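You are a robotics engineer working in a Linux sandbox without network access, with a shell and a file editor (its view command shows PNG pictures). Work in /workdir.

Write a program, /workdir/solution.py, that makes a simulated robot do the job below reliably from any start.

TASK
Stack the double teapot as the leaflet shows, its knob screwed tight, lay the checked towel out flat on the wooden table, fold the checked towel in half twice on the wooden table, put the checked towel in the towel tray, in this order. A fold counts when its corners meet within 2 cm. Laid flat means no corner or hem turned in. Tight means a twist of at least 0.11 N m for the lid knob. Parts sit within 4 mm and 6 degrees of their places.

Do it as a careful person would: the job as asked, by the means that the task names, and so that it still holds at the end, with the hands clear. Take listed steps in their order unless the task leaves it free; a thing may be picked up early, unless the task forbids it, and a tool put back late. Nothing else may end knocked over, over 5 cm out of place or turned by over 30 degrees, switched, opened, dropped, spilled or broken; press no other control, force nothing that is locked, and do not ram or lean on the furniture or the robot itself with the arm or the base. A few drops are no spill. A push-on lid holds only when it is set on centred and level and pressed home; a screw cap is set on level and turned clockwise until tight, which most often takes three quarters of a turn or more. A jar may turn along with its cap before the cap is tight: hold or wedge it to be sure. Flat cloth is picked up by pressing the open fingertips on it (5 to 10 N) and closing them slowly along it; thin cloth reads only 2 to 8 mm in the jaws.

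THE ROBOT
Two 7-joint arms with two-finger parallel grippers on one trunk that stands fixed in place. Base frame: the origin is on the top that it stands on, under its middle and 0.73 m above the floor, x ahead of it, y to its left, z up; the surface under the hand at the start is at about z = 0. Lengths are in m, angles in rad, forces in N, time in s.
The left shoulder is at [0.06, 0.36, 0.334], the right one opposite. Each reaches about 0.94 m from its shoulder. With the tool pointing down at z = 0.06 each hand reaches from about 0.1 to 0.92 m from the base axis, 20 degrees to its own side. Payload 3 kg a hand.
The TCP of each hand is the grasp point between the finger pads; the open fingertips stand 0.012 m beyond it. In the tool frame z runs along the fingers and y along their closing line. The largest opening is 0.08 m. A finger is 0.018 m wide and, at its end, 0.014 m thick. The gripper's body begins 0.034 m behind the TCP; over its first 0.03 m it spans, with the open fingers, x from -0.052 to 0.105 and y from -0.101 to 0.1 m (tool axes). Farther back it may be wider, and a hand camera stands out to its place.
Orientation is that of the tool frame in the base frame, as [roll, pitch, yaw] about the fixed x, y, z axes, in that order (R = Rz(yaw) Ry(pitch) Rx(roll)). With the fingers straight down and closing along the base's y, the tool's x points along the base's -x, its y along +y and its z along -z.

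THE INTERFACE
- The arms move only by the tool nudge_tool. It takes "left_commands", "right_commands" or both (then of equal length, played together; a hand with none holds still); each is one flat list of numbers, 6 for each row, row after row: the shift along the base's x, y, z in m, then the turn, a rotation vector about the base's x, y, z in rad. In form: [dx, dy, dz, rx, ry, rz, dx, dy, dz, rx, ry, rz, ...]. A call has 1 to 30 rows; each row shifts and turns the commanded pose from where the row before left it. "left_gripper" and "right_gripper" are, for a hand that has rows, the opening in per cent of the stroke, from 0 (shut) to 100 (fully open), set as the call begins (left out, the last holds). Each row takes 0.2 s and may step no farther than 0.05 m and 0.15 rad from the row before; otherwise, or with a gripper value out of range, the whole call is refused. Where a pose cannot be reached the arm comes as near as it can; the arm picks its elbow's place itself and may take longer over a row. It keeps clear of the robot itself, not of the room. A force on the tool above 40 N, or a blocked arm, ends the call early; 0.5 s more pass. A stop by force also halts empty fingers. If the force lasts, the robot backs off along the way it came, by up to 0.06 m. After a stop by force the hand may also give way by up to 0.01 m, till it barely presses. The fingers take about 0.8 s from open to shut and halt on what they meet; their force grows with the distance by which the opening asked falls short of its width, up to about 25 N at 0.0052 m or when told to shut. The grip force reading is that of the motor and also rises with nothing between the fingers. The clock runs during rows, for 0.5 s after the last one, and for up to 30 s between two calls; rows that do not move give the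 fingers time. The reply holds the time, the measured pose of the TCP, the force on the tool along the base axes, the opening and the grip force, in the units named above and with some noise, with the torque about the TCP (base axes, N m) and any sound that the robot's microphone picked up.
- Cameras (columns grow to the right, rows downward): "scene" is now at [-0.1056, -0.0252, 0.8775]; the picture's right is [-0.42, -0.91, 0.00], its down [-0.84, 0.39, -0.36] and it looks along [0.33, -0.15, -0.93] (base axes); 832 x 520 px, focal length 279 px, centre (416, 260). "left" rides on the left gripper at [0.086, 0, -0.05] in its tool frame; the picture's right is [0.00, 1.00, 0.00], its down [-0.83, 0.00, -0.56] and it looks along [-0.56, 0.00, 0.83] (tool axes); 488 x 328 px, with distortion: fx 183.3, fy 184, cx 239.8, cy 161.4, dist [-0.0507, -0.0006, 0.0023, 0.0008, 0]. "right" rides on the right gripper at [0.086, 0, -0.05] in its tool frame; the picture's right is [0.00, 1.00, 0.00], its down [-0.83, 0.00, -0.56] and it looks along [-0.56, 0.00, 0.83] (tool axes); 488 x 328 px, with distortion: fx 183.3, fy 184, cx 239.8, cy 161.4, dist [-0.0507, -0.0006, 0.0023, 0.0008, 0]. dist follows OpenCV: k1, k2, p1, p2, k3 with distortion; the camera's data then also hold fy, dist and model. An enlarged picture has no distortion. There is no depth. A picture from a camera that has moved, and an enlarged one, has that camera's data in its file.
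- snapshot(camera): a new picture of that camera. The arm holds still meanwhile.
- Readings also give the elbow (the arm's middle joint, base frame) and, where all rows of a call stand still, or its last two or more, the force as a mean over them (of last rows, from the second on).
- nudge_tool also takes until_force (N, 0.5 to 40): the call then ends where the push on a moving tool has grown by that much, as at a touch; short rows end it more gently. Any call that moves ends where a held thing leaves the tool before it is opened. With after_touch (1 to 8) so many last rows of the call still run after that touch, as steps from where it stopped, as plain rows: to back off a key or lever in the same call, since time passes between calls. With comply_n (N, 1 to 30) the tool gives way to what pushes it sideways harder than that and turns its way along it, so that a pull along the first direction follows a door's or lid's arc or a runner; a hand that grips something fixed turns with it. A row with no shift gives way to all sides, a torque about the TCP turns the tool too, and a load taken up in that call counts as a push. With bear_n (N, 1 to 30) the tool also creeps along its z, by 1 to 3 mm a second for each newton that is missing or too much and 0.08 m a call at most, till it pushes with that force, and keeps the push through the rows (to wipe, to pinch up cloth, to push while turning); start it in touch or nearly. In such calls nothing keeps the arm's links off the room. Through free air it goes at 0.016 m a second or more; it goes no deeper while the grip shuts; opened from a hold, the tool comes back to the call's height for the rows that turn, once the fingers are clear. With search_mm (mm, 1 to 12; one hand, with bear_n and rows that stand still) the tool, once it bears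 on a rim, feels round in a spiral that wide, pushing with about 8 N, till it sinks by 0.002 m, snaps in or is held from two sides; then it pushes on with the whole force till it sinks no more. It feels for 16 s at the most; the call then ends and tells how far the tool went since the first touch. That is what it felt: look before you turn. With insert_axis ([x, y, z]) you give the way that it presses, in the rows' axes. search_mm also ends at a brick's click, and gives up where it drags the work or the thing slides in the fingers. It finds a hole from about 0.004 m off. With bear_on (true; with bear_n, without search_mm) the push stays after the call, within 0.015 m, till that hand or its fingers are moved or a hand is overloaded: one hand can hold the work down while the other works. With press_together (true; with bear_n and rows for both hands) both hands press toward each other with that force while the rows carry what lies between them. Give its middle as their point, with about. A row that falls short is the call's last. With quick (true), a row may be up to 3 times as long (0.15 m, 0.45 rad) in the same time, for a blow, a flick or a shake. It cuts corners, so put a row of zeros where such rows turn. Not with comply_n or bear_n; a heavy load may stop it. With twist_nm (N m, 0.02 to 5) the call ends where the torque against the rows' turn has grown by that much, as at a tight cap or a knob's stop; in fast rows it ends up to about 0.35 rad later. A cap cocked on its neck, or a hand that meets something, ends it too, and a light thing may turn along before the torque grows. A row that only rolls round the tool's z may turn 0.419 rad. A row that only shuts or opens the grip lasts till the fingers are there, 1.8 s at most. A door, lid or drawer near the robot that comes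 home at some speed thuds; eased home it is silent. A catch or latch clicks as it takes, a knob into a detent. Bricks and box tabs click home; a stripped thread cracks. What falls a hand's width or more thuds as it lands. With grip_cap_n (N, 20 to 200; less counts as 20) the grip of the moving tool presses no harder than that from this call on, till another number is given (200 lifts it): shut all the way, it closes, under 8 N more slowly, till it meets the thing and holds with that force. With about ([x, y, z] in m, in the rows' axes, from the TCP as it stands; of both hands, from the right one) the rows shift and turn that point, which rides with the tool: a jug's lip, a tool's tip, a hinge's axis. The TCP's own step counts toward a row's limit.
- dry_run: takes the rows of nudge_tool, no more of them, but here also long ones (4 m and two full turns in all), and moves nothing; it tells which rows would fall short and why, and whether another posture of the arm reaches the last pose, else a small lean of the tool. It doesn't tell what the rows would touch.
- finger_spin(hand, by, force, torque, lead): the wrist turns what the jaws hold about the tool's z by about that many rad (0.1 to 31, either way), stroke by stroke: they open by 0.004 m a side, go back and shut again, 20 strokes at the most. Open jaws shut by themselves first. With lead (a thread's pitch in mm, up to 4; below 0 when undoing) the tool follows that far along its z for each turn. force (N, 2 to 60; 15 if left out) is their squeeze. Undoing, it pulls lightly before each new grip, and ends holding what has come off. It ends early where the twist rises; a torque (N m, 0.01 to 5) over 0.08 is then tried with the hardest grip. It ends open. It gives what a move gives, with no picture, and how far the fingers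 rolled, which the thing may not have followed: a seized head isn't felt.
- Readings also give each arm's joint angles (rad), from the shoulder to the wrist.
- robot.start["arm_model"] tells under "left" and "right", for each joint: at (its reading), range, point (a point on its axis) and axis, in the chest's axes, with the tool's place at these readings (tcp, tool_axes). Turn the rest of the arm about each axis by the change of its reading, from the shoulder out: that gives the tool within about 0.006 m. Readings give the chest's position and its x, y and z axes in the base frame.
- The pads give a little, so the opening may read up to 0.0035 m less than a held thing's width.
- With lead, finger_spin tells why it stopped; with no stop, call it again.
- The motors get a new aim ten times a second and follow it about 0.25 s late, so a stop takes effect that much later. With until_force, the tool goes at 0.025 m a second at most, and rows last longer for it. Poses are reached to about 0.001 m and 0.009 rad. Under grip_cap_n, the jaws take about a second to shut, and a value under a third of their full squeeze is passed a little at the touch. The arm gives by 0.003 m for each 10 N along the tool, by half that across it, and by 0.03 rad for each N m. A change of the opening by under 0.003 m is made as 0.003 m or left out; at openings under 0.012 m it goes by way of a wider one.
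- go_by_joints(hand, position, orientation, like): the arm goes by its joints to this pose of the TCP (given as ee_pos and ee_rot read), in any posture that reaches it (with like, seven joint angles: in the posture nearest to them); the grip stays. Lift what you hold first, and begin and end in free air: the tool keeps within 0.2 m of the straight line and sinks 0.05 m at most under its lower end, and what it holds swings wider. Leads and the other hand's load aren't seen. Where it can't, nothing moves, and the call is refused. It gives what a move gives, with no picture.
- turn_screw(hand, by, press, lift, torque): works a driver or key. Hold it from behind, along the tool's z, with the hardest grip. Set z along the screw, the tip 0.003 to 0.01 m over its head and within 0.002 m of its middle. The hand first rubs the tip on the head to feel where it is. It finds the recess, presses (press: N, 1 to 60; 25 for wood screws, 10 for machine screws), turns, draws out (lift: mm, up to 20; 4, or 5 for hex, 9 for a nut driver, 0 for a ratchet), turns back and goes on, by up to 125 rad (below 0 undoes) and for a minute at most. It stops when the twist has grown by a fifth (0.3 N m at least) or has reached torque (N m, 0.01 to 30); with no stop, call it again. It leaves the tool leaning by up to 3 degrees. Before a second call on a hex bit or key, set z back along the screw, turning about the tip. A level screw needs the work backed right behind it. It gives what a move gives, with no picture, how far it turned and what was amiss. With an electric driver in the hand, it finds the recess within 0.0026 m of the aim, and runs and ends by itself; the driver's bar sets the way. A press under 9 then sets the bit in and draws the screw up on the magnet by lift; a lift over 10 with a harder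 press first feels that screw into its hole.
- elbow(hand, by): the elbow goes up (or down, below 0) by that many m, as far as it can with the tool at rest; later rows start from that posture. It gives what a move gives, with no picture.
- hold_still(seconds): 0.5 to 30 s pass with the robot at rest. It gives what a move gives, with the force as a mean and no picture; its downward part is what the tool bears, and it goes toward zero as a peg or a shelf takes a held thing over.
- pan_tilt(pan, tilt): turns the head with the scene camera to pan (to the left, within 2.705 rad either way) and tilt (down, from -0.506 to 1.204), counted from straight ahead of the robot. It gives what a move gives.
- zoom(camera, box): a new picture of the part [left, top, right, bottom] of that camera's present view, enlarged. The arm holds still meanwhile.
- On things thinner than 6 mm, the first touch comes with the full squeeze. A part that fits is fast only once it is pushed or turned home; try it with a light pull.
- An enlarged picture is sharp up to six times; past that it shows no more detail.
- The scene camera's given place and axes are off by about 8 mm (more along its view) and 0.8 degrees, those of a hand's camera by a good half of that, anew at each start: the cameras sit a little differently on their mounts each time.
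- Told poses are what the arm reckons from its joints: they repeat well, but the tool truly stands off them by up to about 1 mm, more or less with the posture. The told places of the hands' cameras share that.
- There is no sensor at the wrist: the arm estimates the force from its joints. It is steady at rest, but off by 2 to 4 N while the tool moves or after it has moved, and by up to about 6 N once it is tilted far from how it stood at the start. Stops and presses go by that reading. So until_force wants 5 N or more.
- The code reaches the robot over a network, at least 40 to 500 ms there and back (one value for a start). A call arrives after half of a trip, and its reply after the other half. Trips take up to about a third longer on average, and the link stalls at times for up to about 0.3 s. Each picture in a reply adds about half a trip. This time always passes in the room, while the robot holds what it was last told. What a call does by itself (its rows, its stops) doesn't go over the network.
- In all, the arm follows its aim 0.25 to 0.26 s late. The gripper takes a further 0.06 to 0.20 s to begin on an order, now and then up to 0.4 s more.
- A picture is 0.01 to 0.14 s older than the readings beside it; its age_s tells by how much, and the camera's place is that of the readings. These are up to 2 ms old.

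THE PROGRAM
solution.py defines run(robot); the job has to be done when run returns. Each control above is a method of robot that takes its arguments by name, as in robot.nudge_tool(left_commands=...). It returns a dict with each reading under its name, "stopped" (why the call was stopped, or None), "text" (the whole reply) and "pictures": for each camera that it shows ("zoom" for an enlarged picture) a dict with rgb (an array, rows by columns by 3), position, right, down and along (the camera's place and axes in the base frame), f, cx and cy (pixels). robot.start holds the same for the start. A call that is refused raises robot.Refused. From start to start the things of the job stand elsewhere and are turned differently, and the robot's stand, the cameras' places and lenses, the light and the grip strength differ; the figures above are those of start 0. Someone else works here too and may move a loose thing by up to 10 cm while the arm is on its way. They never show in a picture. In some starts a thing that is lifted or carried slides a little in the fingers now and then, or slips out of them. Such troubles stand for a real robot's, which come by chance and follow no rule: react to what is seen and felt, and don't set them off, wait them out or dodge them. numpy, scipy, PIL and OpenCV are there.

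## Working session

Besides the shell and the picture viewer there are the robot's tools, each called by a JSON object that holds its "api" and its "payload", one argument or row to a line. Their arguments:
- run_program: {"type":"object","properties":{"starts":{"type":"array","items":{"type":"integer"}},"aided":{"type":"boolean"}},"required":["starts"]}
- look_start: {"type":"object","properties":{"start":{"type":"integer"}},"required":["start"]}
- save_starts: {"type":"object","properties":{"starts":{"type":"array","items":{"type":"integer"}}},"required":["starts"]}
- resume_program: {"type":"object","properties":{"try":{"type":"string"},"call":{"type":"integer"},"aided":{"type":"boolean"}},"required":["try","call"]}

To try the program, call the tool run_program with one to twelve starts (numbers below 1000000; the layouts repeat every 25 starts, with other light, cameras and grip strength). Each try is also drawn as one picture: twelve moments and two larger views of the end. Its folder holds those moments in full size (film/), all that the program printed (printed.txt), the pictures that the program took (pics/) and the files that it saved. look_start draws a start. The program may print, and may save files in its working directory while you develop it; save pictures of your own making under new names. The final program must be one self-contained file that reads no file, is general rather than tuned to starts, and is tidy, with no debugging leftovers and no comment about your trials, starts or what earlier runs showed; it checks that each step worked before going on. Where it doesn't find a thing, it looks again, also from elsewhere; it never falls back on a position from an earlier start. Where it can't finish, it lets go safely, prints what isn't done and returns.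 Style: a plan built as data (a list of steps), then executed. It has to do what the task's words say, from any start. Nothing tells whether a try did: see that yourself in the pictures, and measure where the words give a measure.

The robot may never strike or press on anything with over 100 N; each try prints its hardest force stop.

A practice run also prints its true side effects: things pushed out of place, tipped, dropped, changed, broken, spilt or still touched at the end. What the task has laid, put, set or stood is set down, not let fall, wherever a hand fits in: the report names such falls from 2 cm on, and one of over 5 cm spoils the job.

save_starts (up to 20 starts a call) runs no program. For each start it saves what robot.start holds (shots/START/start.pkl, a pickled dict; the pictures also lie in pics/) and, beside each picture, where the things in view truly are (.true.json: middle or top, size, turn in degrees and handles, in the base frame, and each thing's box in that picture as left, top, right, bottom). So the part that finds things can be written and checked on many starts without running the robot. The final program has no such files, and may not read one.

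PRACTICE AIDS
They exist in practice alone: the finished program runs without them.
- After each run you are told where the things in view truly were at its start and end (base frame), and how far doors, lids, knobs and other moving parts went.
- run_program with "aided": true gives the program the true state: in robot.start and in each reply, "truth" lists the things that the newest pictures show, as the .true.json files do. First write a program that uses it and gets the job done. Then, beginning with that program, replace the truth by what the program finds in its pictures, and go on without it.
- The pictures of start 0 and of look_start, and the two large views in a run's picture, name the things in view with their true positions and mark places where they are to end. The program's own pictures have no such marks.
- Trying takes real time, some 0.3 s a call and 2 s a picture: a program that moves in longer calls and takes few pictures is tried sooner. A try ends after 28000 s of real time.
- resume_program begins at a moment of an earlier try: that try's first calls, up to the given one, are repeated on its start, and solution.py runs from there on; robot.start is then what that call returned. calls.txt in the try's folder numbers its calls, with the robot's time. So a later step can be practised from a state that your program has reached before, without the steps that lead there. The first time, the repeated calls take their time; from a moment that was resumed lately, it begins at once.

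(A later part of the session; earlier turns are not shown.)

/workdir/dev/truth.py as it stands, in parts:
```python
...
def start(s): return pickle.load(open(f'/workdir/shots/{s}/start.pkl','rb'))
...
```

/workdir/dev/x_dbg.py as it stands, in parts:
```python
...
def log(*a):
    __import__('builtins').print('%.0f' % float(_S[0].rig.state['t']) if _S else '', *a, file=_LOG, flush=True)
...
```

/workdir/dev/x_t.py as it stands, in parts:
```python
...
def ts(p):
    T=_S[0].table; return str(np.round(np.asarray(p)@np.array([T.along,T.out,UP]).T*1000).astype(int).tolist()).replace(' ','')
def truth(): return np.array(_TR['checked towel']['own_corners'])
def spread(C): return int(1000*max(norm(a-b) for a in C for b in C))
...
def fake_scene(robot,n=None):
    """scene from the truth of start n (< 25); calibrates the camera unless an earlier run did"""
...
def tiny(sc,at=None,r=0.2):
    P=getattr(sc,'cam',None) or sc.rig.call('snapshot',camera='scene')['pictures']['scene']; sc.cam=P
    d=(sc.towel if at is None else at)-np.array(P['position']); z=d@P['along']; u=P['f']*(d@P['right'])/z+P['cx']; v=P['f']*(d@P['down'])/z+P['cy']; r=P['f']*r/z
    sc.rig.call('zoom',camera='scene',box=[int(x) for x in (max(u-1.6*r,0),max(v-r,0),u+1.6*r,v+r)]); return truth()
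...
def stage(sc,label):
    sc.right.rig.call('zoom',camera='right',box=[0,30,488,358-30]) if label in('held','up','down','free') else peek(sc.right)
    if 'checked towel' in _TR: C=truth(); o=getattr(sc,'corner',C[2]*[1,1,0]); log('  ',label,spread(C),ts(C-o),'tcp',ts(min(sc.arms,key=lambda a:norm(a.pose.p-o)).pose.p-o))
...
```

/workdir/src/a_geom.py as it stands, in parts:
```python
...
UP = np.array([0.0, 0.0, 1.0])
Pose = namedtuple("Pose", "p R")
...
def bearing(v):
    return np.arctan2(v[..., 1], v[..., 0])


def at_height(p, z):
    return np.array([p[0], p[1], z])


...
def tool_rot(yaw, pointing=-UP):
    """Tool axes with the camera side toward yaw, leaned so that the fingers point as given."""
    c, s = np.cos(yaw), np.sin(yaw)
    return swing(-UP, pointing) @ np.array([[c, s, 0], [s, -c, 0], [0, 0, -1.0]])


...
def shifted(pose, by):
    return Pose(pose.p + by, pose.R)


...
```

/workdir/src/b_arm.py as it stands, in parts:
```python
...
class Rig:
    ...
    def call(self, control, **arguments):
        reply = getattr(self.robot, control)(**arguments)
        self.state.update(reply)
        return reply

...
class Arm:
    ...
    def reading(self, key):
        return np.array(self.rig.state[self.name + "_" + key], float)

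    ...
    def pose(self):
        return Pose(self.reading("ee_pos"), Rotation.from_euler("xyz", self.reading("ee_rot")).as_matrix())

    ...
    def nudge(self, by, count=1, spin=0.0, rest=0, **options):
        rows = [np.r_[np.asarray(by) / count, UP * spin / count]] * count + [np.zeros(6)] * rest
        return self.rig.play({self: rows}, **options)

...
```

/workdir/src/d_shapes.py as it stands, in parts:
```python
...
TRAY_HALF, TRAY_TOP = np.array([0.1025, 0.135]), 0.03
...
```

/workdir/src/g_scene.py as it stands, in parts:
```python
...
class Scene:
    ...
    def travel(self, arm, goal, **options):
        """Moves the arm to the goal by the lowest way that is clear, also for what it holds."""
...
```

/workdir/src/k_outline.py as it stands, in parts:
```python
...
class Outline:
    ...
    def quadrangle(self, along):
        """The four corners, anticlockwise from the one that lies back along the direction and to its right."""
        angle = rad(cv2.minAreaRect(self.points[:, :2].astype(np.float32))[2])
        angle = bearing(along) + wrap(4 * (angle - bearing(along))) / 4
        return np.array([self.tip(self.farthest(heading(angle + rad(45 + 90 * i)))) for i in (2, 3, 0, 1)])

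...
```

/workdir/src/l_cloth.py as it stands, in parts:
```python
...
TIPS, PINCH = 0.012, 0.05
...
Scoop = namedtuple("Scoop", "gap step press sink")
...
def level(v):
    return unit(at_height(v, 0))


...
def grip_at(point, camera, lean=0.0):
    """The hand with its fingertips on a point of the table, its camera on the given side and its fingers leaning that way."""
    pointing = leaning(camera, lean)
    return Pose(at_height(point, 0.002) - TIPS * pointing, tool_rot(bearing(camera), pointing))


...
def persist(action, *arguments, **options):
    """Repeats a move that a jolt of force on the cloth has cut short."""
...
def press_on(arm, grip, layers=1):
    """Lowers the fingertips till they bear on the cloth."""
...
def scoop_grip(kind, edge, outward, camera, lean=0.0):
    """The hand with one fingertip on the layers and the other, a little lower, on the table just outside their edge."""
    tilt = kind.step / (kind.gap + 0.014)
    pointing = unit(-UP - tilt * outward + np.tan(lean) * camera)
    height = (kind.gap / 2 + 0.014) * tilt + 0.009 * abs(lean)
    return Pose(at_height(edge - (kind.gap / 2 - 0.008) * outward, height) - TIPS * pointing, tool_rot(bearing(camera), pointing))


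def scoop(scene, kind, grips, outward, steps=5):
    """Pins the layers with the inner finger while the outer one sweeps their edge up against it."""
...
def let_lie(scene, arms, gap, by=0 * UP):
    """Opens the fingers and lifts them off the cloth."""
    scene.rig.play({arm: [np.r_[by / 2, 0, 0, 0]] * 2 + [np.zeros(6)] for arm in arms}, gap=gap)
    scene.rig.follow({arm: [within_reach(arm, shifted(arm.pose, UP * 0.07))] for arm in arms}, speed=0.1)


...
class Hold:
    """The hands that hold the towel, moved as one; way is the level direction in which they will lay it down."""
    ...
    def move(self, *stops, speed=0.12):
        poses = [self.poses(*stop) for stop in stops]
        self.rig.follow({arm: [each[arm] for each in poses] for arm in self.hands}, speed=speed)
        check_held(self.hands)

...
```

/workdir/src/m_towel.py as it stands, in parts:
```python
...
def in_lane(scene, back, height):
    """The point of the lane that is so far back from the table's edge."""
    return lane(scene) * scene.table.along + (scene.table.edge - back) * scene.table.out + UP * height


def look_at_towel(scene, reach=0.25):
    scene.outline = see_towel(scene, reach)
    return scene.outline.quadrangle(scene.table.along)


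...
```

```bash
cd /workdir
cat > dev/x_e.py <<'E'
def run(robot):
    sc=fake_scene(robot,{143:0,179:22,186:3,142:0,178:22,185:3}[int(round(robot.start['t']))]); sc.towel=in_lane(sc,0.14,0); look_at_towel(sc,0.15); arm=sc.right
    corners=sc.outline.quadrangle(sc.table.along); across=level(corners[3]-corners[0]); outward=np.cross(UP,across)
    kind=Scoop(GAP[sc.n],0.0,0.002,0.0); off=0.015
    middle=corners.mean(0)-off*across
    spine=sc.outline.points[np.abs((sc.outline.points-middle)@across)<0.01]; spine=middle+outward*((spine-middle)@outward).max()
    scoop(sc,kind,{arm:scoop_grip(kind,spine,outward,-across)},outward,3); stage(sc,'held')
    hold=Hold(sc,[arm],outward); way=sc.tray.R[:,0]*np.sign(sc.tray.R[:,0]@outward); rim=sc.tray.p-TRAY_HALF[0]*way+(0.01-off)*np.cross(way,UP)
    hold.move((at_height(rim-0.05*way,0.03),way),speed=0.05); stage(sc,'up')
    hold.move((at_height(rim-0.02*way,0.07),way),(at_height(rim+0.04*way,0.07),way),speed=0.05); stage(sc,'up')
    hold.move((at_height(rim+0.1*way,0.06),way),(at_height(rim+0.15*way,0.03),way),speed=0.05); stage(sc,'up')
    let_lie(sc,[arm],kind.gap); stage(sc,'free')
GAP={0:0.034,22:0.034,3:0.04}
E
./mx
```

```text
(no output)
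```

{"api": "resume_program", "payload": {
  "try": "069_start0",
  "call": 74,
  "aided": true
}}

```text
start 0: the program ran to its end; ended at 171 s after 23 calls; force stops 0; side effects: none; picture: runs/084_start0/film.png
truly, at the start (base frame, m): enamel kettle middle [0.559, -0.315, 0.06], turned 45.0 degrees; enamel teapot middle [0.643, -0.446, 0.05], turned 45.0 degrees; tea strainer middle [0.757, -0.478, 0.028], turned 127.0 degrees; teapot lid middle [0.852, -0.378, 0.02], turned 0.0 degrees; knob collar middle [0.612, -0.112, 0.004], turned 166.0 degrees; lid knob middle [0.751, -0.333, 0.02], turned -158.0 degrees; checked towel middle [0.356, -0.076, 0.01], its own corners [[0.54, -0.034, 0.001], [0.321, 0.109, 0.019], [0.355, -0.083, 0.014], [0.387, -0.279, 0.002]], 59% lying open; wooden table top [0.265, -0.251, 0.0], turned 135.0 degrees; towel tray top [0.182, 0.142, 0.004], turned 123.0 degrees; teapot leaflet middle [0.471, -0.629, 0.133], turned 139.0 degrees; drying board middle [0.622, -0.339, 0.005], turned 135.0 degrees
truly, at the end (base frame, m): enamel kettle middle [0.559, -0.315, 0.06], turned 45.0 degrees; enamel teapot middle [0.643, -0.446, 0.05], turned 45.0 degrees; tea strainer middle [0.757, -0.478, 0.028], turned 127.0 degrees; teapot lid middle [0.852, -0.378, 0.02], turned 0.0 degrees; knob collar middle [0.612, -0.112, 0.004], turned 166.0 degrees; lid knob middle [0.751, -0.333, 0.02], turned -158.0 degrees; checked towel middle [0.196, 0.133, 0.009], its own corners [[0.136, 0.029, 0.006], [0.154, 0.022, 0.008], [0.154, 0.023, 0.005], [0.164, 0.026, 0.005]], 27% lying open; towel tray top [0.182, 0.142, 0.004], turned 123.0 degrees; towel tray middle [0.182, 0.142, 0.015], turned 123.0 degrees
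```

{"api": "resume_program", "payload": {
  "try": "070_start22",
  "call": 92,
  "aided": true
}}

```text
start 22: the program ran to its end; ended at 208 s after 24 calls; force stops 0; side effects: none; picture: runs/085_start22/film.png
truly, at the start (base frame, m): enamel kettle middle [0.57, -0.386, 0.06], turned 46.0 degrees; enamel teapot middle [0.658, -0.515, 0.05], turned 46.0 degrees; tea strainer middle [0.864, -0.374, 0.028], turned 30.0 degrees; teapot lid middle [0.727, -0.338, 0.03], turned 136.0 degrees; knob collar middle [0.816, -0.602, 0.004], turned 1.0 degrees; lid knob middle [0.605, -0.183, 0.01], turned 104.0 degrees; checked towel middle [0.352, -0.211, 0.01], its own corners [[0.537, -0.18, 0.001], [0.318, -0.013, 0.001], [0.351, -0.219, 0.013], [0.37, -0.415, 0.002]], 60% lying open; wooden table top [0.265, -0.322, 0.0], turned 135.0 degrees; towel tray top [0.175, 0.12, 0.004], turned 137.0 degrees; teapot leaflet middle [0.481, -0.71, 0.133], turned 143.0 degrees
truly, at the end (base frame, m): enamel kettle middle [0.57, -0.386, 0.06], turned 46.0 degrees; enamel teapot middle [0.658, -0.515, 0.05], turned 46.0 degrees; tea strainer middle [0.864, -0.374, 0.028], turned 30.0 degrees; teapot lid middle [0.727, -0.338, 0.03], turned 136.0 degrees; knob collar middle [0.816, -0.602, 0.004], turned 1.0 degrees; lid knob middle [0.605, -0.183, 0.01], turned 104.0 degrees; checked towel middle [0.196, 0.108, 0.009], its own corners [[0.15, -0.002, 0.005], [0.192, -0.007, 0.023], [0.19, -0.009, 0.019], [0.193, -0.001, 0.005]], 28% lying open; towel tray top [0.175, 0.12, 0.004], turned 137.0 degrees; towel tray middle [0.175, 0.12, 0.015], turned 137.0 degrees
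```

```bash
cd /workdir; ./lg 084; ./lg 085; C=5 dev/last 5 0.7 084 085
```

```text
-- 084_start0
144   see 0.0308 [146 204 150 212] mis 12 c3 F2 13 [[-6,-6,6],[7,-1,5],[3,0,2],[-3,7,1]] z32
157   scoop r 4.0 (F5 z3.8)
157    held 13 [[-8,-6,5],[4,-1,4],[0,0,2],[-6,7,1]] tcp [-120,91,26]
160    up 16 [[-11,-8,4],[3,0,4],[0,0,2],[-6,8,1]] tcp [-119,92,29]
164    up 17 [[-12,-8,4],[3,-1,4],[0,0,2],[-5,8,1]] tcp [-92,105,70]
168    call 19  ["right handrm can: row 15 (row 15: the arm would meet the robot's body; short by 0.004 m and 0.0 rad)"] [0.1548, 0.1753, 0.0328]
168    up 27 [[-16,-8,6],[1,-1,8],[0,0,5],[5,9,5]] tcp [-107,108,33]
171    free 28 [[-17,-8,6],[1,-1,8],[0,0,5],[5,9,5]] tcp [-107,108,103]
-- 085_start22
180   see 0.0305 [146 209 150 207] mis 7 c3 F2 13 [[-1,-5,7],[3,0,9],[2,-2,2],[-5,7,1]] z23
190    call 10 in row 2 (right hand): the held thing left the tool; the commanded pose  [] [0.3766, -0.0718, 0.0169]
194   scoop r 2.4 (F5 z4.2)
194    held 23 [[-21,-8,3],[-1,2,12],[0,0,2],[-7,8,1]] tcp [-126,98,28]
198    up 41 [[-35,-19,1],[-1,2,13],[0,0,2],[-8,7,1]] tcp [-148,78,30]
201    up 43 [[-36,-21,1],[-1,3,13],[0,0,2],[-9,8,1]] tcp [-136,77,70]
205    up 46 [[-33,-23,5],[0,3,24],[0,0,20],[-4,8,5]] tcp [-149,73,30]
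208    free 45 [[-33,-23,5],[0,3,23],[0,0,19],[-4,8,5]] tcp [-149,73,100]
```

View /workdir/pics/m0.png

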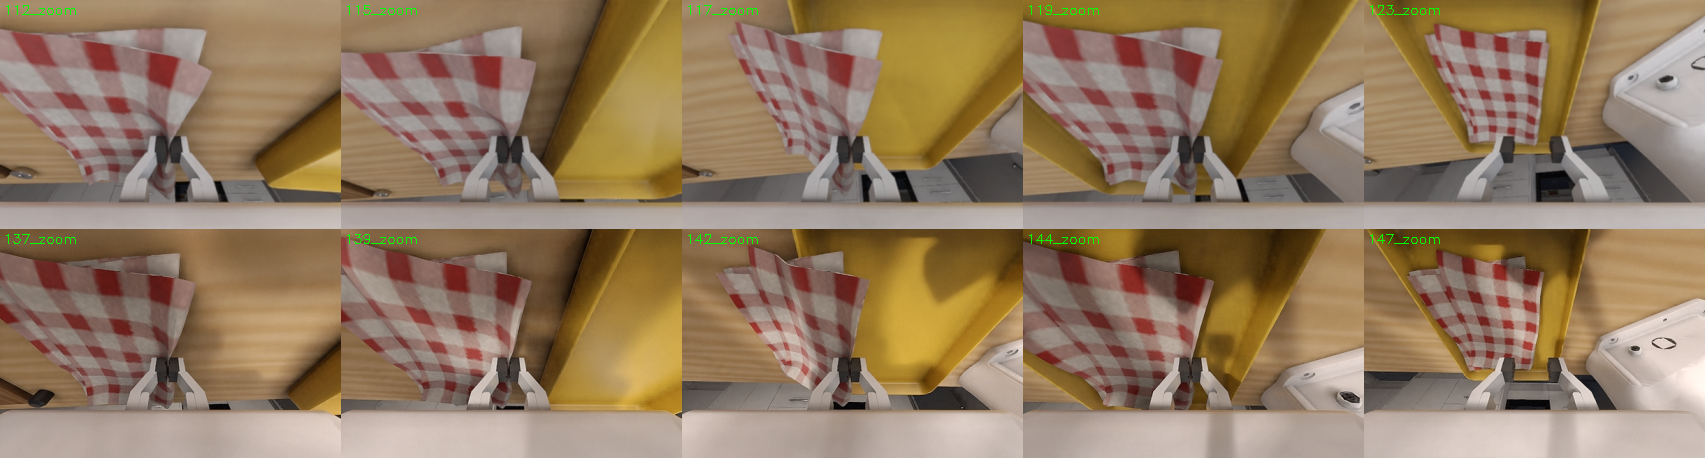

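```bash
cd /workdir
cat > dev/x_e.py <<'E'
def side(sc,label):
    sc.right.rig.call('zoom',camera='right',box=[60,40,420,282]); C=truth(); log('  ',label,spread(C),ts(C-C[2]*[1,1,0]),'top',_TR['checked towel']['top_z'],'F%.0f z%.1f'%(sc.right.reading('wrist_force')[2],1000*(sc.right.pose.p[2]-TIPS)))
def run(robot):
    sc=fake_scene(robot,{143:0,179:22,186:3,142:0,178:22,185:3}[int(round(robot.start['t']))]); sc.towel=in_lane(sc,0.14,0); look_at_towel(sc,0.15); arm=sc.right
    corners=sc.outline.quadrangle(sc.table.along); across=level(corners[3]-corners[0]); outward=np.cross(UP,across)
    view=Pose(at_height(corners[0]+0.07*across-0.03*outward,0.07),tool_rot(bearing(-across)))
    sc.travel(arm,view,gap=0.07); side(sc,'before')
    for inset in (0.014,0.004):
        g=grip_at(corners[0]+0.055*across-inset*outward,outward)
        sc.travel(arm,shifted(g,UP*0.04),gap=0.07); press_on(arm,g,4); persist(arm.nudge,-UP*0.001,1,rest=5); side(sc,'pressed')
        arm.nudge(UP*0.04,4); sc.travel(arm,view,gap=0.07); side(sc,'after')
E
./mx
```

```text
(no output)
```

{"api": "resume_program", "payload": {
  "try": "069_start0",
  "call": 74,
  "aided": true
}}

```text
start 0: the program ran to its end; ended at 174 s after 19 calls; force stops 0; side effects: none; picture: runs/086_start0/film.png
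truly, at the start (base frame, m): enamel kettle middle [0.559, -0.315, 0.06], turned 45.0 degrees; enamel teapot middle [0.643, -0.446, 0.05], turned 45.0 degrees; tea strainer middle [0.757, -0.478, 0.028], turned 127.0 degrees; teapot lid middle [0.852, -0.378, 0.02], turned 0.0 degrees; knob collar middle [0.612, -0.112, 0.004], turned 166.0 degrees; lid knob middle [0.751, -0.333, 0.02], turned -158.0 degrees; checked towel middle [0.356, -0.076, 0.01], its own corners [[0.54, -0.034, 0.001], [0.321, 0.109, 0.019], [0.355, -0.083, 0.014], [0.387, -0.279, 0.002]], 59% lying open; wooden table top [0.265, -0.251, 0.0], turned 135.0 degrees; towel tray top [0.182, 0.142, 0.004], turned 123.0 degrees; teapot leaflet middle [0.471, -0.629, 0.133], turned 139.0 degrees; drying board middle [0.622, -0.339, 0.005], turned 135.0 degrees
truly, at the end (base frame, m): enamel kettle middle [0.559, -0.315, 0.06], turned 45.0 degrees; enamel teapot middle [0.643, -0.446, 0.05], turned 45.0 degrees; tea strainer middle [0.757, -0.478, 0.028], turned 127.0 degrees; teapot lid middle [0.852, -0.378, 0.02], turned 0.0 degrees; knob collar middle [0.612, -0.112, 0.004], turned 166.0 degrees; lid knob middle [0.751, -0.333, 0.02], turned -158.0 degrees; checked towel middle [0.419, -0.037, 0.004], its own corners [[0.384, -0.15, 0.005], [0.396, -0.155, 0.004], [0.395, -0.152, 0.002], [0.395, -0.142, 0.001]], 27% lying open; towel tray top [0.182, 0.142, 0.004], turned 123.0 degrees; towel tray middle [0.182, 0.142, 0.015], turned 123.0 degrees; drying board middle [0.622, -0.339, 0.005], turned 135.0 degrees
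```

```bash
cd /workdir; ./lg 086; C=5 dev/last 5 0.7 086
```

```text
-- 086_start0
144   see 0.0309 [146 204 151 213] mis 12 c3 F2 13 [[-6,-6,6],[7,-1,5],[3,0,2],[-3,7,1]] z32
147    before 13 [[-9,-6,6],[4,-1,5],[0,0,2],[-6,6,1]] top 0.032 F-0 z58.7
156    pressed 13 [[-9,-6,5],[4,-1,4],[0,0,2],[-6,6,1]] top 0.034 F4 z4.8
160    after 13 [[-9,-6,5],[4,-1,4],[0,0,2],[-6,6,1]] top 0.032 F-0 z59.1
169    pressed 14 [[-9,-6,5],[3,-1,4],[0,0,2],[-7,7,1]] top 0.034 F4 z4.8
174    after 14 [[-9,-6,5],[3,-1,4],[0,0,2],[-7,7,1]] top 0.032 F0 z57.7
```

View /workdir/pics/m0.png

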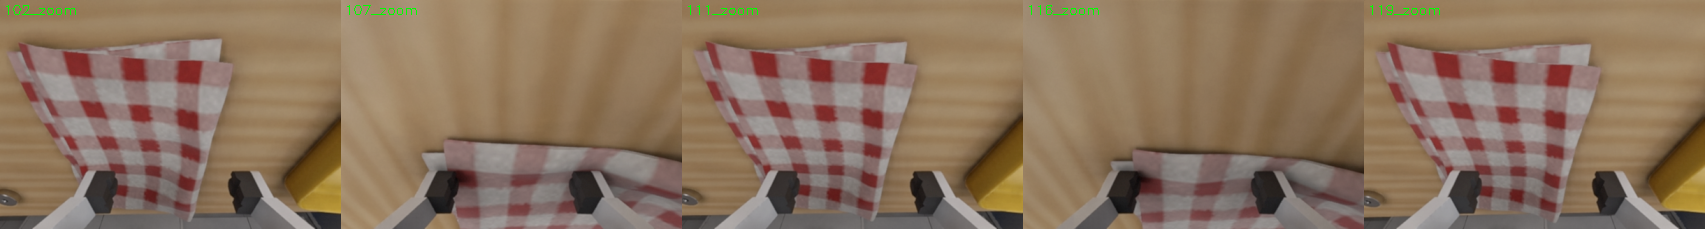

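```bash
cd /workdir; ./lg 073 110; ./lg 078 110;  ./lg 079 110; sed -n '/^def put_in_tray/,/^def probe/p' runs/073_start0/solution.py
```

```text
-- 073_start0
144   see 0.0308 [148 204 151 211] mis 10 c3 F2 13 [[-6,-6,6],[7,-1,5],[3,0,2],[-3,7,1]] z32
159   scoop r 9.6 (F2 t-6.78)
159    held 14 [[-13,-4,5],[0,1,4],[0,0,2],[-6,8,1]] tcp [-112,106,28]
163    up 34 [[-35,-1,1],[-6,2,4],[0,0,2],[-4,8,1]] tcp [-33,90,121]
167    call 19  ["right handrm can: row 18 (row 18: the arm would meet the robot's body; short by 0.004 m and 
167 TROUBLE tray the right arm falls short c19
-- 078_start0
144   see 0.0308 [148 204 149 210] mis 11 c3 F2 13 [[-6,-6,6],[7,-1,5],[3,0,2],[-3,7,1]] z32
162   scoop l 4.0 (F4 z0.1)
162    held 17 [[-12,-9,5],[4,-1,4],[0,0,2],[-7,6,1]] tcp [-111,53,26]
166    held 19 [[-16,-6,3],[3,0,4],[0,0,2],[-4,8,1]] tcp [-100,75,30]
168    up 19 [[-17,-3,3],[2,-1,4],[0,0,2],[-3,8,1]] tcp [-66,86,70]
172    up 32 [[-11,-4,29],[5,-2,19],[0,0,14],[0,14,5]] tcp [-66,94,70]
172    call 23  ['left hand an: row 1 (row 1: joint 4 at its end (1 is at the shoulder); short by 0.005 m and 
172 TROUBLE tray the left arm falls short c23
-- 079_start22
180   see 0.0305 [146 205 148 205] mis 7 c3 F2 13 [[-1,-5,7],[3,0,9],[2,-2,2],[-5,7,1]] z23
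197    call 12 in row 2 (left hand): the held thing left the tool; the commanded pose i [] [0.5776, -0.3053, 0
201   scoop l 3.3 (F5 z0.2)
201    held 17 [[-13,-7,3],[-1,3,11],[0,0,2],[-9,8,1]] tcp [-111,57,29]
205    held 20 [[-16,-7,2],[-1,2,12],[0,0,2],[-8,8,1]] tcp [-110,64,30]
207    up 20 [[-16,-6,3],[0,3,12],[0,0,2],[-8,9,1]] tcp [-86,67,69]
210    up 36 [[-4,-6,32],[11,3,22],[0,0,9],[-6,16,3]] tcp [-89,68,70]
212    up 22 [[-15,-6,7],[0,3,15],[0,0,5],[-1,11,5]] tcp [-109,65,28]
214    call 27  ["left hand  arm can: row 1 (row 1: the arm would meet the robot's body; short by 0.007 m and 
214 TROUBLE tray the left arm falls short c27
def put_in_tray(scene):
    """Takes the folded towel by its spine and draws it over the rim into the tray."""
    table, arm = scene.table, scene.right
    corners = scene.outline.quadrangle(table.along)
    across = level(corners[3] - corners[0])
    outward = np.cross(UP, across)
    middle = corners.mean(0)
    spine = scene.outline.points[np.abs((scene.outline.points - middle) @ across) < 0.01]
    spine = middle + outward * ((spine - middle) @ outward).max()
    scoop(scene, SPINE_SCOOP, {arm: scoop_grip(SPINE_SCOOP, spine, outward, -across)}, outward)
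    stage(scene, "held")
    hold = Hold(scene, [arm], outward)
    way = scene.tray.R[:, 0] * np.sign(scene.tray.R[:, 0] @ outward)
    rim = scene.tray.p - TRAY_HALF[0] * way
    hold.move((at_height(hold.middle + 0.02 * outward, 0.12), outward), (at_height(rim - 0.02 * way, 0.12), way), speed=0.08)
    stage(scene, "up")
    hold.move((at_height(rim + 0.11 * way, 0.1), way), (at_height(rim + 0.15 * way, 0.03), way), speed=0.06)
    stage(scene, "down")
    let_lie(scene, [arm], 0.04)
    stage(scene, "free")
    scene.towel = scene.tray.p
    look_at_towel(scene, 0.17)


def seen(scene, corner):
    pass


def stage(scene, label):
    pass


def peek(arm):
    pass


def note(grips):
    pass


# ---------------------------------------------------------------- the plan

Step = namedtuple("Step", "name action arguments tries")
PLAN = [
    Step("find the things", survey, (), 3),
    Step("move parts that would be hard to reach", clear_the_way, (), 4),
    Step("set the teapot on the kettle", stack, (TEAPOT,), 5),
    Step("put the strainer in the teapot", stack, (STRAINER,), 5),
    Step("put the lid on the strainer", stack, (LID,), 5),
    Step("put the collar on the stud", stack, (COLLAR,), 5),
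    Step("put the knob on the stud", stack, (KNOB,), 5),
    Step("screw the knob tight", screw_knob, (), 2),
]


def back_off(scene):
    """Draws the hands up from whatever went wrong; empty fingers open first."""
    for arm in (scene.right, scene.left):
        if arm.pose.p[2] < 0.3:
            if not holds(arm):
                arm.set_gap(min(arm.gap + 0.015, STROKE))
            arm.go(within_reach(arm, shifted(arm.pose, -0.04 * arm.pose.R[:, 2])), speed=0.1)


def let_go(scene):
    """Sets down what is still held."""
    if holds(scene.right):
        kind = scene.right.load.kind
        set_down(scene, [goal for place in free_places(scene, kind, scene.things) for goal in spun(place)])


def succeeds(scene, name, action, *arguments):
    try:
        action(scene, *arguments)
    except (Trouble, scene.rig.robot.Refused) as trouble:
        print("%s: %s" % (name, trouble))
        return False
    return True


def carry_out(scene, step):
    for _ in range(step.tries):
        if succeeds(scene, step.name, step.action, *step.arguments):
            return True
        succeeds(scene, "back off", back_off)
    return False


def run(robot):
    scene = Scene(robot)
    for index, step in enumerate(PLAN):
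        if not carry_out(scene, step):
            succeeds(scene, "let go", let_go)
            print("Not done: " + "; ".join(later.name for later in PLAN[index:]))
            return
    print("The job is done.")


# ---- development tracing
import time as _time, traceback as _tb
np.set_printoptions(precision=4, suppress=True, linewidth=170)
VERBOSE = 0
def print(*a): pass
_LOG = open('log.txt', 'w'); _S = []; _TR = {}
_NAMES = dict(kettle='enamel kettle', teapot='enamel teapot', strainer='tea strainer', lid='teapot lid', knob='lid knob', collar='knob collar')
def log(*a):
    __import__('builtins').print('%.0f' % float(_S[0].rig.state['t']) if _S else '', *a, file=_LOG, flush=True)
def _mm(v): return '(' + ' '.join('%.1f' % (1000 * x) for x in v) + ')'
def _err(kind, pose):
    t = _TR.get(_NAMES[kind.name])
    if not t: return ''
    d = carry(pose, kind.centre) - t['centre']
    if kind.limbs: d += heading(rad(t['yaw'])) * (0.003 if kind is TEAPOT else 0.0017)
    return 'err' + _mm(d) + ' tilt %.0f/%s' % (np.degrees(tilt_of(pose)), t['tilt'])
_Scene_init = Scene.__init__
def _init(self, robot):
    if 'arm_model' not in robot.start:
        robot.start['arm_model'] = {'left': {'point': [[0.06, 0.36, 0]]}, 'right': {'point': [[0.06, -0.36, 0]]}}; robot.start['chest position'] = [0, 0, 0.334]
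    _Scene_init(self, robot); _S.append(self)
Scene.__init__ = _init
_call = Rig.call; _N = [0, 0]
def _traced_call(self, control, **kw):
    r = _call(self, control, **kw); _N[0] += 1; _N[1] += control == 'zoom'
    for t in r.get('truth') or []: _TR[t['name']] = t
    extra = [x for x in r['text'].split('\n') if 'heard' in x or 'short' in x or 'reach' in x]
    if r['stopped'] and 'limit at 40' in r['stopped']: log('   spike',r['stopped'][8:28],_N[0])
    elif (r['stopped'] and 'as was asked' not in r['stopped']) or extra: log('   call', _N[0], str(r['stopped'])[8:80], [x[:10] + x[-90:] for x in extra], r.get('right_ee_pos'))
    return r
Rig.call = _traced_call
def _wrap(name, show):
    f = globals()[name]
    def g(*a, **k):
        t0 = _time.process_time(); r = f(*a, **k); m = show(r, *a, **k)
        if m: log(name, m, '[c%d p%d %.1fs]' % (_N[0], _N[1], _time.process_time() - t0))
        return r
    globals()[name] = g
if 0: _wrap('fit', lambda r, kind, poses, views, span, rise=1, *a, **k: None if span == 0.015 or span == 0.016 else '%s %.2f %s %s' % (kind.name, r[0], _mm(r[1].p), _err(kind, r[1])))
if 0: _wrap('calibrate', lambda r, s: _mm(s.right.mount))
if 0: _wrap('detect', lambda r, kind, *a: kind.name + str([(round(float(q), 2), p.p[:2].round(3).tolist()) for q, p in r]))
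_wrap('choose_grasp', lambda r, s, kind, pose, things, leans=0, *a, **k: None if leans == (0,) else kind.name + (' None' if r is None else ' lean %.0f tilt %.0f roll %.0f' % (np.degrees(angle_between(-r.R[:, 2], pose.R[:, 2])), np.degrees(angle_between(r.R[:, 2], -UP)), np.degrees(s.right.roll(r)))))
_wrap('pick', lambda r, s, kind, tool: 'gap %.4f' % s.right.gap)
_wrap('feel_way', lambda r, arm, g, *a, **k: '%s dz %.1f' % (r, 1000 * (arm.pose.p[2] - g.p[2])))
_wrap('set_down', lambda r, s, g: _mm(s.right.pose.p))
_wrap('seen_in_hand', lambda r, s, v: _err(s.right.load.kind, compose(s.right.pose, s.right.load.pose)))
_succeeds = succeeds
def succeeds(scene, name, action, *a):
    if VERBOSE: log('==', name, '[c%d]' % _N[0])
    def traced(*a):
        try: action(*a)
        except Trouble as t: log('TROUBLE', name, t, 'c%d' % _N[0]); raise
    return _succeeds(scene, name, traced, *a)

_W={0: {'table': [0.265, -0.251, 135.0], 'tray': [0.182, 0.142, 123.0], 'kettle': [0.559, -0.315, 45.0], 'board': [0.622, -0.339, 135.0], 'leaflet': [0.471, -0.629, 139.0]}, 1: {'table': [0.301, -0.286, 135.0], 'tray': [0.246, 0.097, 139.0], 'kettle': [0.594, -0.351, 45.0], 'board': [0.658, -0.375, 135.0], 'leaflet': [0.485, -0.632, 126.0]}, 2: {'table': [0.21, -0.265, 90.0], 'tray': [0.352, 0.113, 65.0], 'kettle': [0.396, -0.524, 0.0], 'board': [0.424, -0.586, 90], 'leaflet': [0.09, -0.705, 93.0]}, 3: {'table': [0.301, -0.286, 135.0], 'tray': [0.204, 0.082, 136.0], 'kettle': [0.605, -0.349, 44.0], 'board': [0.667, -0.374, 134], 'leaflet': [0.462, -0.656, 127.0]}, 4: {'table': [0.265, -0.251, 135.0], 'tray': [0.193, 0.149, 146.0], 'kettle': [0.577, -0.32, 46.0], 'board': [0.641, -0.342, 136.0], 'leaflet': [0.469, -0.655, 119.0]}, 5: {'table': [0.265, -0.251, 135.0], 'tray': [0.156, 0.129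, 133.0], 'kettle': [0.559, -0.315, 45.0], 'board': [0.622, -0.339, 135.0], 'leaflet': [0.49, -0.661, 138.0]}, 6: {'table': [0.265, -0.251, 135.0], 'tray': [0.171, 0.154, 120.0], 'kettle': [0.559, -0.315, 45.0], 'board': [0.622, -0.339, 135.0], 'leaflet': [0.456, -0.608, 137.0]}, 7: {'table': [0.265, -0.251, 135.0], 'tray': [0.191, 0.112, 135.0], 'kettle': [0.559, -0.315, 45.0], 'board': [0.622, -0.339, 135.0], 'leaflet': [0.475, -0.657, 127.0]}, 8: {'table': [0.265, -0.251, 135.0], 'tray': [0.192, 0.142, 139.0], 'kettle': [0.559, -0.315, 45.0], 'board': [0.622, -0.339, 135.0], 'leaflet': [0.46, -0.613, 139.0]}, 9: {'table': [0.23, -0.216, 135.0], 'tray': [0.164, 0.176, 123.0], 'kettle': [0.523, -0.28, 45.0], 'board': [0.587, -0.304, 135.0], 'leaflet': [0.409, -0.563, 140.0]}, 10: {'table': [0.21, -0.265, 90.0], 'tray': [0.362, 0.058, 86.0], 'kettle': [0.372, -0.518, 0.0], 'board': [0.4, -0.58, 90.0], 'leaflet': [0.109, -0.71, 86.0]}, 11: {'table': [0.265, -0.251, 135.0], 'tray': [0.195, 0.131, 128.0], 'kettle': [0.559, -0.315, 45.0], 'board': [0.622, -0.339, 135.0], 'leaflet': [0.407, -0.591, 136.0]}, 12: {'table': [0.265, -0.251, 135.0], 'tray': [0.144, 0.168, 121.0], 'kettle': [0.558, -0.316, 45.0], 'board': [0.622, -0.339, 135.0], 'leaflet': [0.463, -0.617, 135.0]}, 13: {'table': [0.23, -0.216, 135.0], 'tray': [0.152, 0.16, 137.0], 'kettle': [0.523, -0.28, 45.0], 'board': [0.587, -0.304, 135.0], 'leaflet': [0.468, -0.605, 139.0]}, 14: {'table': [0.265, -0.251, 135.0], 'tray': [0.18, 0.158, 138.0], 'kettle': [0.596, -0.341, 50.0], 'board': [0.661, -0.36, 140], 'leaflet': [0.494, -0.611, 134.0]}, 15: {'table': [0.265, -0.251, 135.0], 'tray': [0.172, 0.162, 152.0], 'kettle': [0.558, -0.316, 45.0], 'board': [0.622, -0.339, 135.0], 'leaflet': [0.463, -0.623, 127.0]}, 16: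 {'table': [0.21, -0.265, 90.0], 'tray': [0.418, 0.11, 99.0], 'kettle': [0.374, -0.542, -178.0], 'board': [0.4, -0.58, 90.0], 'leaflet': [0.1, -0.71, 90]}, 17: {'table': [0.265, -0.251, 135.0], 'tray': [0.168, 0.143, 126.0], 'kettle': [0.559, -0.315, 45.0], 'board': [0.622, -0.339, 135.0], 'leaflet': [0.456, -0.652, 125.0]}, 18: {'table': [0.265, -0.251, 135.0], 'tray': [0.134, 0.155, 132.0], 'kettle': [0.581, -0.327, 43.0], 'board': [0.645, -0.353, 133.0], 'leaflet': [0.49, -0.67, 124.0]}, 19: {'table': [0.265, -0.251, 135.0], 'tray': [0.151, 0.179, 141.0], 'kettle': [0.598, -0.35, 46.0], 'board': [0.663, -0.372, 136.0], 'leaflet': [0.48, -0.653, 128.0]}, 20: {'table': [0.265, -0.251, 135.0], 'tray': [0.134, 0.15, 136.0], 'kettle': [0.558, -0.316, 45.0], 'board': [0.622, -0.339, 135.0], 'leaflet': [0.472, -0.639, 145.0]}, 21: {'table': [0.265, -0.251, 135.0], 'tray': [0.165, 0.153, 145.0], 'kettle': [0.558, -0.316, 45.0], 'board': [0.622, -0.339, 135.0], 'leaflet': [0.444, -0.641, 148.0]}, 22: {'table': [0.265, -0.322, 135.0], 'tray': [0.175, 0.12, 137.0], 'kettle': [0.57, -0.386, 46.0], 'board': [0.634, -0.409, 136], 'leaflet': [0.481, -0.71, 143.0]}, 23: {'table': [0.265, -0.251, 135.0], 'tray': [0.154, 0.147, 129.0], 'kettle': [0.559, -0.315, 45.0], 'board': [0.622, -0.339, 135.0], 'leaflet': [0.408, -0.585, 136.0]}, 24: {'table': [0.21, -0.265, 90.0], 'tray': [0.37, 0.083, 96.0], 'kettle': [0.372, -0.518, 0.0], 'board': [0.4, -0.58, 90.0], 'leaflet': [0.112, -0.716, 91.0]}}
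_M={0: [[-0.0010764431084301553, -0.0007514807202251286, 0.0030402409342202563, 0.004583011775588252, -0.0017945679728609708, -0.0046012823372064415], [0.20097041130065918, -0.31078147888183594]], 17: [[0.00173232491679333, -0.0003405942687893758, 0.005401838995041031, -0.0017425472633999161, 0.0002628923414033873, 0.0007935837273807809], [0.3448500633239746, -0.5420033931732178]], 19: [[0.002456251035434204, -0.0005431354272592877, -0.011601822379344475, -0.004246519188222108, -0.0033998447118643114, 0.003106080760357774], [0.33984899520874023, -0.5253651142120361]], 22: [[-0.0002306356691215297, 0.0027339216119108473, -0.0037940513098524238, -0.0005801465506429841, -0.0027802133186526135, 0.004586716032934254], [0.36178362369537354, -0.5481557846069336]], 9: [[-0.0006259213824046778, -0.0002873674666534877, -0.0047056663102464065, 0.0018625679189729245, -0.0047120727690199765, 0.00390061899779811], [0.30368566513061523, -0.5436558723449707]], 3: [[-0.0021479254842135137, -0.0073038383048508295, 0.0051810461574385985, 0.002182644420888527, -0.0018307486165068754, 0.007111706763555128], [0.25037074089050293, -0.4262967109680176]], 7: [[-0.0011817864185741814, -0.003100386803345754, 0.0082030306265381, 0.0006819014335423528, 0.008272844935885086, 0.004227270667485401], [0.21237492561340332, -0.4022160768508911]], 12: [[-0.0002566963527259359, -0.001398289526036258, 0.00032599901749922667, -0.0038795919859544474, 0.00724868545451976, 0.005470738399258028], [0.23812007904052734, -0.3251833915710449]], 5: [[0.001229037621557868, -0.0013486449203740933, 0.011976665277917655, 0.0013616461609374695, -0.004642403616923179, 0.007666862864957274], [0.27646589279174805, -0.45650243759155273]]}
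# ---- towel harness
_L={0: [0.5923, 0.0338, 0.3231], 1: [0.6083, -0.0785, 0.3212], 2: [0.4851, -0.0084, 0.3271], 3: [0.6003, -0.0188, 0.306], 4: [0.6047, 0.0371, 0.3303], 5: [0.4834, -0.0389, 0.3798], 6: [0.6394, 0.0254, 0.3905], 7: [0.5347, 0.0123, 0.3251], 8: [0.5367, -0.0232, 0.3087], 9: [0.5669, 0.0525, 0.3565], 10: [0.557, -0.0549, 0.3454], 11: [0.5328, 0.0478, 0.3874], 12: [0.5755, 0.0202, 0.2984], 13: [0.6123, 0.01, 0.343], 14: [0.4835, -0.0402, 0.3624], 15: [0.6558, 0.0258, 0.3743], 16: [0.6169, -0.0519, 0.2944], 17: [0.5571, -0.0508, 0.3551], 18: [0.5583, -0.0457, 0.3456], 19: [0.5971, -0.0014, 0.3179], 20: [0.5279, -0.0221, 0.2838], 21: [0.4845, 0.0264, 0.3851], 22: [0.5513, -0.0948, 0.3177], 23: [0.4846, 0.0174, 0.3115], 24: [0.5566, -0.0557, 0.3205]}
def which(robot): return min(_L,key=lambda s:np.linalg.norm(np.array(_L[s])-robot.start['left_ee_pos']))
def ts(p):
    T=_S[0].table; return str(np.round(np.asarray(p)@np.array([T.along,T.out,UP]).T*1000).astype(int).tolist()).replace(' ','')
def truth(): return np.array(_TR['checked towel']['own_corners'])
def spread(C): return int(1000*max(norm(a-b) for a in C for b in C))
def _look(r,sc,*a):
    m='%.4f %s mis %.0f c%d'%(sc.outline.area,np.round(1000*sides_of(r)).astype(int),1000*sc.outline.misfit(r),_N[0])
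    if 'checked towel' in _TR:
        C=truth(); A=sc.outline.area
        if A>0.09: m+=' open %s top %s z %s'%(_TR['checked towel']['lies_open'],_TR['checked towel']['top_z'],(1000*C[[0,3],2]).astype(int))
        elif norm(C[0]-C[1])<0.08 and norm(C[0]-C[3])>0.2: m+=' F1 %s %s hem %s'%(ts(C[0]-C[1]),ts(C[3]-C[2]),ts(r[:2].mean(0)-C.mean(0)))
        elif spread(C)<250: m+=' F2 %d %s z%.0f'%(spread(C),ts(C-getattr(sc,'corner',C.mean(0))*[1,1,0]),1000*_TR['checked towel']['top_z'])
    if sc.outline.area>0.075 or 'F' in m or sc.outline.area<0.05: log('  see',m)
_wrap('look_at_towel',_look)
_wrap('pinch',lambda r,sc,g,*a:log('  pinch',*['%s %.1f %s'%(a.name[0],1000*a.gap,a.noted) for a in g]))
def note(g):
    for a in g: a.noted='(F%.0f t%.2f)'%(a.reading('wrist_force')[2],np.degrees(a.pose.R[2,1]))
_wrap('slide',lambda r,sc,a,g,goal,*k:log('  slide',ts(goal.p-g.p),'checked towel' in _TR and len(sc.outline.points)<520 and 0 or ''))
def peek(a): a.rig.call('zoom',camera=a.name,box=[120,110,360,271])
def quick_survey(sc):
    PARTS.clear(); survey(sc); T=sc.table
    if 0: log('edge err %.0f facing %.1f'%(1000*(T.edge-np.array(_TR['wooden table']['top'])@T.out-0.395),np.degrees(T.facing)+90-_TR['wooden table']['yaw']),'tray',sc.tray is not None and ts(sc.tray.p-at_height(_TR['towel tray'].get('top',_TR['towel tray'].get('centre')),0)),'leaflet',sc.leaflet is not None)
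    sc.right.go(within_reach(sc.right,Pose(at_height(sc.right.pose.p,0.3),sc.right.pose.R))); sc.things=finished_stack(sc)
def fake_scene(robot,n=None):
    """scene from the truth of start n (< 25); calibrates the camera unless an earlier run did"""
    n=which(robot) if n is None else n; w=_W[n]; sc=Scene(robot); sc.n=n; P=lambda k,z=0,a=0:Pose(at_height(w[k],z),turned(rad(w[k][2]+a)))
    tb=sc.table=Table.__new__(Table); f=rad(w['table'][2]-90); tb.facing=f; tb.out,tb.along=heading(f),heading(f-np.pi/2); tb.edge=P('table').p@tb.out+0.395
    sc.board=P('board',0,-90); l=P('leaflet',0,-90); sc.leaflet=shifted(l,l.R@[0.0965,0,0]); sc.tray=P('tray'); k=P('kettle',BOARD_TOP); sc.things[KETTLE]=shifted(k,0.0017*k.R[:,0])
    if n in _M: sc.right.mount,sc.right.wood=np.array(_M[n][0]),np.array(_M[n][1])
    else:
        sc.travel(sc.left,PARKED,gap=STROKE); sc.travel(sc.right,overhead(sc,in_lane(sc,0.25,0)),gap=STROKE); look(sc.right); calibrate(sc)
        __import__('json').dump([sc.right.mount.tolist(),sc.right.wood.tolist()],open('mount.json','w'))
        sc.right.go(within_reach(sc.right,Pose(at_height(sc.right.pose.p,0.3),sc.right.pose.R)))
    for kind in HANDLING: sc.things[kind]=seat_of(kind,sc.things)
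    sc.towel=in_lane(sc,0.2,0); return sc
def tiny(sc,at=None,r=0.2):
    P=getattr(sc,'cam',None) or sc.rig.call('snapshot',camera='scene')['pictures']['scene']; sc.cam=P
    d=(sc.towel if at is None else at)-np.array(P['position']); z=d@P['along']; u=P['f']*(d@P['right'])/z+P['cx']; v=P['f']*(d@P['down'])/z+P['cy']; r=P['f']*r/z
    sc.rig.call('zoom',camera='scene',box=[int(x) for x in (max(u-1.6*r,0),max(v-r,0),u+1.6*r,v+r)]); return truth()
def resumed(robot):
    n={95:17,126:3,91:0,124:22,143:0,179:22,186:3,142:0,178:22,185:3}[int(round(robot.start['t']))]; sc=fake_scene(robot,n); sc.towel=in_lane(sc,0.13,0); look_at_towel(sc,0.19); return sc
def state(sc,label,arm=None):
    C=tiny(sc,r=0.16); o=getattr(sc,'origin',None)
    if o is None: o=sc.origin=C[0]*[1,1,0]
    log('  ',label,spread(C),ts(C-o)); return C
def packet(robot,n):
    sc=fake_scene(robot,n); sc.towel=in_lane(sc,0.14,0); return sc
def shove(sc,arm,start,way,steps,gap,cam=None,label='push',z=0.0005):
    cam=way if cam is None else cam
    grip=max((grip_at(start,cam*s) for s in (1,-1)),key=lambda g:-abs(arm.roll(g)))
    sc.travel(arm,shifted(grip,UP*0.03),gap=gap); press_on(arm,grip,0); arm.nudge(UP*z,1)
    for d in steps:
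        persist(arm.go,shifted(arm.pose,way*d),speed=0.03); state(sc,label)
    peek(arm)
    arm.go(shifted(arm.pose,-way*0.008),within_reach(arm,shifted(arm.pose,UP*0.05-way*0.008)),speed=0.1)
def rel(sc,label,o=None):
    C=tiny(sc,r=0.2); log('  ',label,ts(C-(sc.right.pose.p*[1,1,0] if o is None else o))); return C
_wrap('scoop',lambda r,sc,k,g,*a:log('  scoop',*['%s %.1f %s'%(a.name[0],1000*a.gap,a.noted) for a in g]))
def seen(sc,corner):
    sc.corner=corner
    if 'checked towel' in _TR: C=truth(); log('  corner',ts(C[2:]-corner),'held',ts(C[:2]-sc.right.pose.p))
def stage(sc,label):
    sc.right.rig.call('zoom',camera='right',box=[0,30,488,358-30]) if label in('held','up','down','free') else peek(sc.right)
    if 'checked towel' in _TR: C=truth(); o=getattr(sc,'corner',C[2]*[1,1,0]); log('  ',label,spread(C),ts(C-o),'tcp',ts(sc.right.pose.p-o))
def run(robot):
    sc=resumed(robot)
    succeeds(sc,'tray',put_in_tray)
```

```bash
cd /workdir
cat > dev/x_e.py <<'E'
def side(sc,label):
    T=sc.table; sc.towel=at_height(sc.right.pose.p-0.05*T.out,sc.right.pose.p[2]/2); C=tiny(sc,r=0.14); log('  ',label,spread(C),ts(C-C[2]*[1,1,0]),'tcp',ts(sc.right.pose.p-C[2]*[1,1,0]))
def run(robot):
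    sc=fake_scene(robot,{143:0,179:22,186:3,142:0,178:22,185:3}[int(round(robot.start['t']))]); sc.towel=in_lane(sc,0.14,0); look_at_towel(sc,0.15); arm=sc.right
    corners=sc.outline.quadrangle(sc.table.along); out=level(corners[3]+corners[2]-corners[0]-corners[1]); along=np.cross(out,UP)
    kind=Scoop(0.05,0.0,0.002,0.0); middle=corners.mean(0)
    edge=sc.outline.points[np.abs((sc.outline.points-middle)@along)<0.01]; edge=middle+out*((edge-middle)@out).max()
    scoop(sc,kind,{arm:scoop_grip(kind,edge,out,along)},out,3); side(sc,'held')
    hold=Hold(sc,[arm],out); way=sc.tray.R[:,1]*np.sign(sc.tray.R[:,1]@out)
    hold.move((at_height(hold.middle-0.03*out,0.11),out),speed=0.06); side(sc,'up')
    hold.move((at_height(hold.middle-0.1*out,0.24),out),speed=0.06); side(sc,'up')
    hold.move((at_height(sc.tray.p-0.115*way,0.24),way),(at_height(sc.tray.p-0.115*way,0.205),way),speed=0.1); side(sc,'over')
    hold.move((at_height(sc.tray.p-0.05*way,0.16),way),speed=0.06); side(sc,'drape')
    hold.move((at_height(sc.tray.p+0.07*way,0.05),way),(at_height(sc.tray.p+0.085*way,0.03),way),speed=0.06)
    let_lie(sc,[arm],kind.gap); side(sc,'free')
E
./mx
```

```text
(no output)
```

{"api": "resume_program", "payload": {
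  "try": "069_start0",
  "call": 74,
  "aided": true
}}

```text
start 0: the program ran to its end; ended at 180 s after 27 calls; force stops 0; side effects: none; picture: runs/087_start0/film.png
truly, at the start (base frame, m): enamel kettle middle [0.559, -0.315, 0.06], turned 45.0 degrees; enamel teapot middle [0.643, -0.446, 0.05], turned 45.0 degrees; tea strainer middle [0.757, -0.478, 0.028], turned 127.0 degrees; teapot lid middle [0.852, -0.378, 0.02], turned 0.0 degrees; knob collar middle [0.612, -0.112, 0.004], turned 166.0 degrees; lid knob middle [0.751, -0.333, 0.02], turned -158.0 degrees; checked towel middle [0.356, -0.076, 0.01], its own corners [[0.54, -0.034, 0.001], [0.321, 0.109, 0.019], [0.355, -0.083, 0.014], [0.387, -0.279, 0.002]], 59% lying open; wooden table top [0.265, -0.251, 0.0], turned 135.0 degrees; towel tray top [0.182, 0.142, 0.004], turned 123.0 degrees; teapot leaflet middle [0.471, -0.629, 0.133], turned 139.0 degrees; drying board middle [0.622, -0.339, 0.005], turned 135.0 degrees
truly, at the end (base frame, m): enamel kettle middle [0.559, -0.315, 0.06], turned 45.0 degrees; enamel teapot middle [0.643, -0.446, 0.05], turned 45.0 degrees; tea strainer middle [0.757, -0.478, 0.028], turned 127.0 degrees; teapot lid middle [0.852, -0.378, 0.02], turned 0.0 degrees; knob collar middle [0.612, -0.112, 0.004], turned 166.0 degrees; lid knob middle [0.751, -0.333, 0.02], turned -158.0 degrees; checked towel middle [0.193, 0.154, 0.01], its own corners [[0.145, 0.044, 0.005], [0.157, 0.046, 0.007], [0.156, 0.04, 0.005], [0.173, 0.078, 0.006]], 26% lying open; towel tray top [0.182, 0.142, 0.004], turned 123.0 degrees; towel tray middle [0.182, 0.142, 0.015], turned 123.0 degrees
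```

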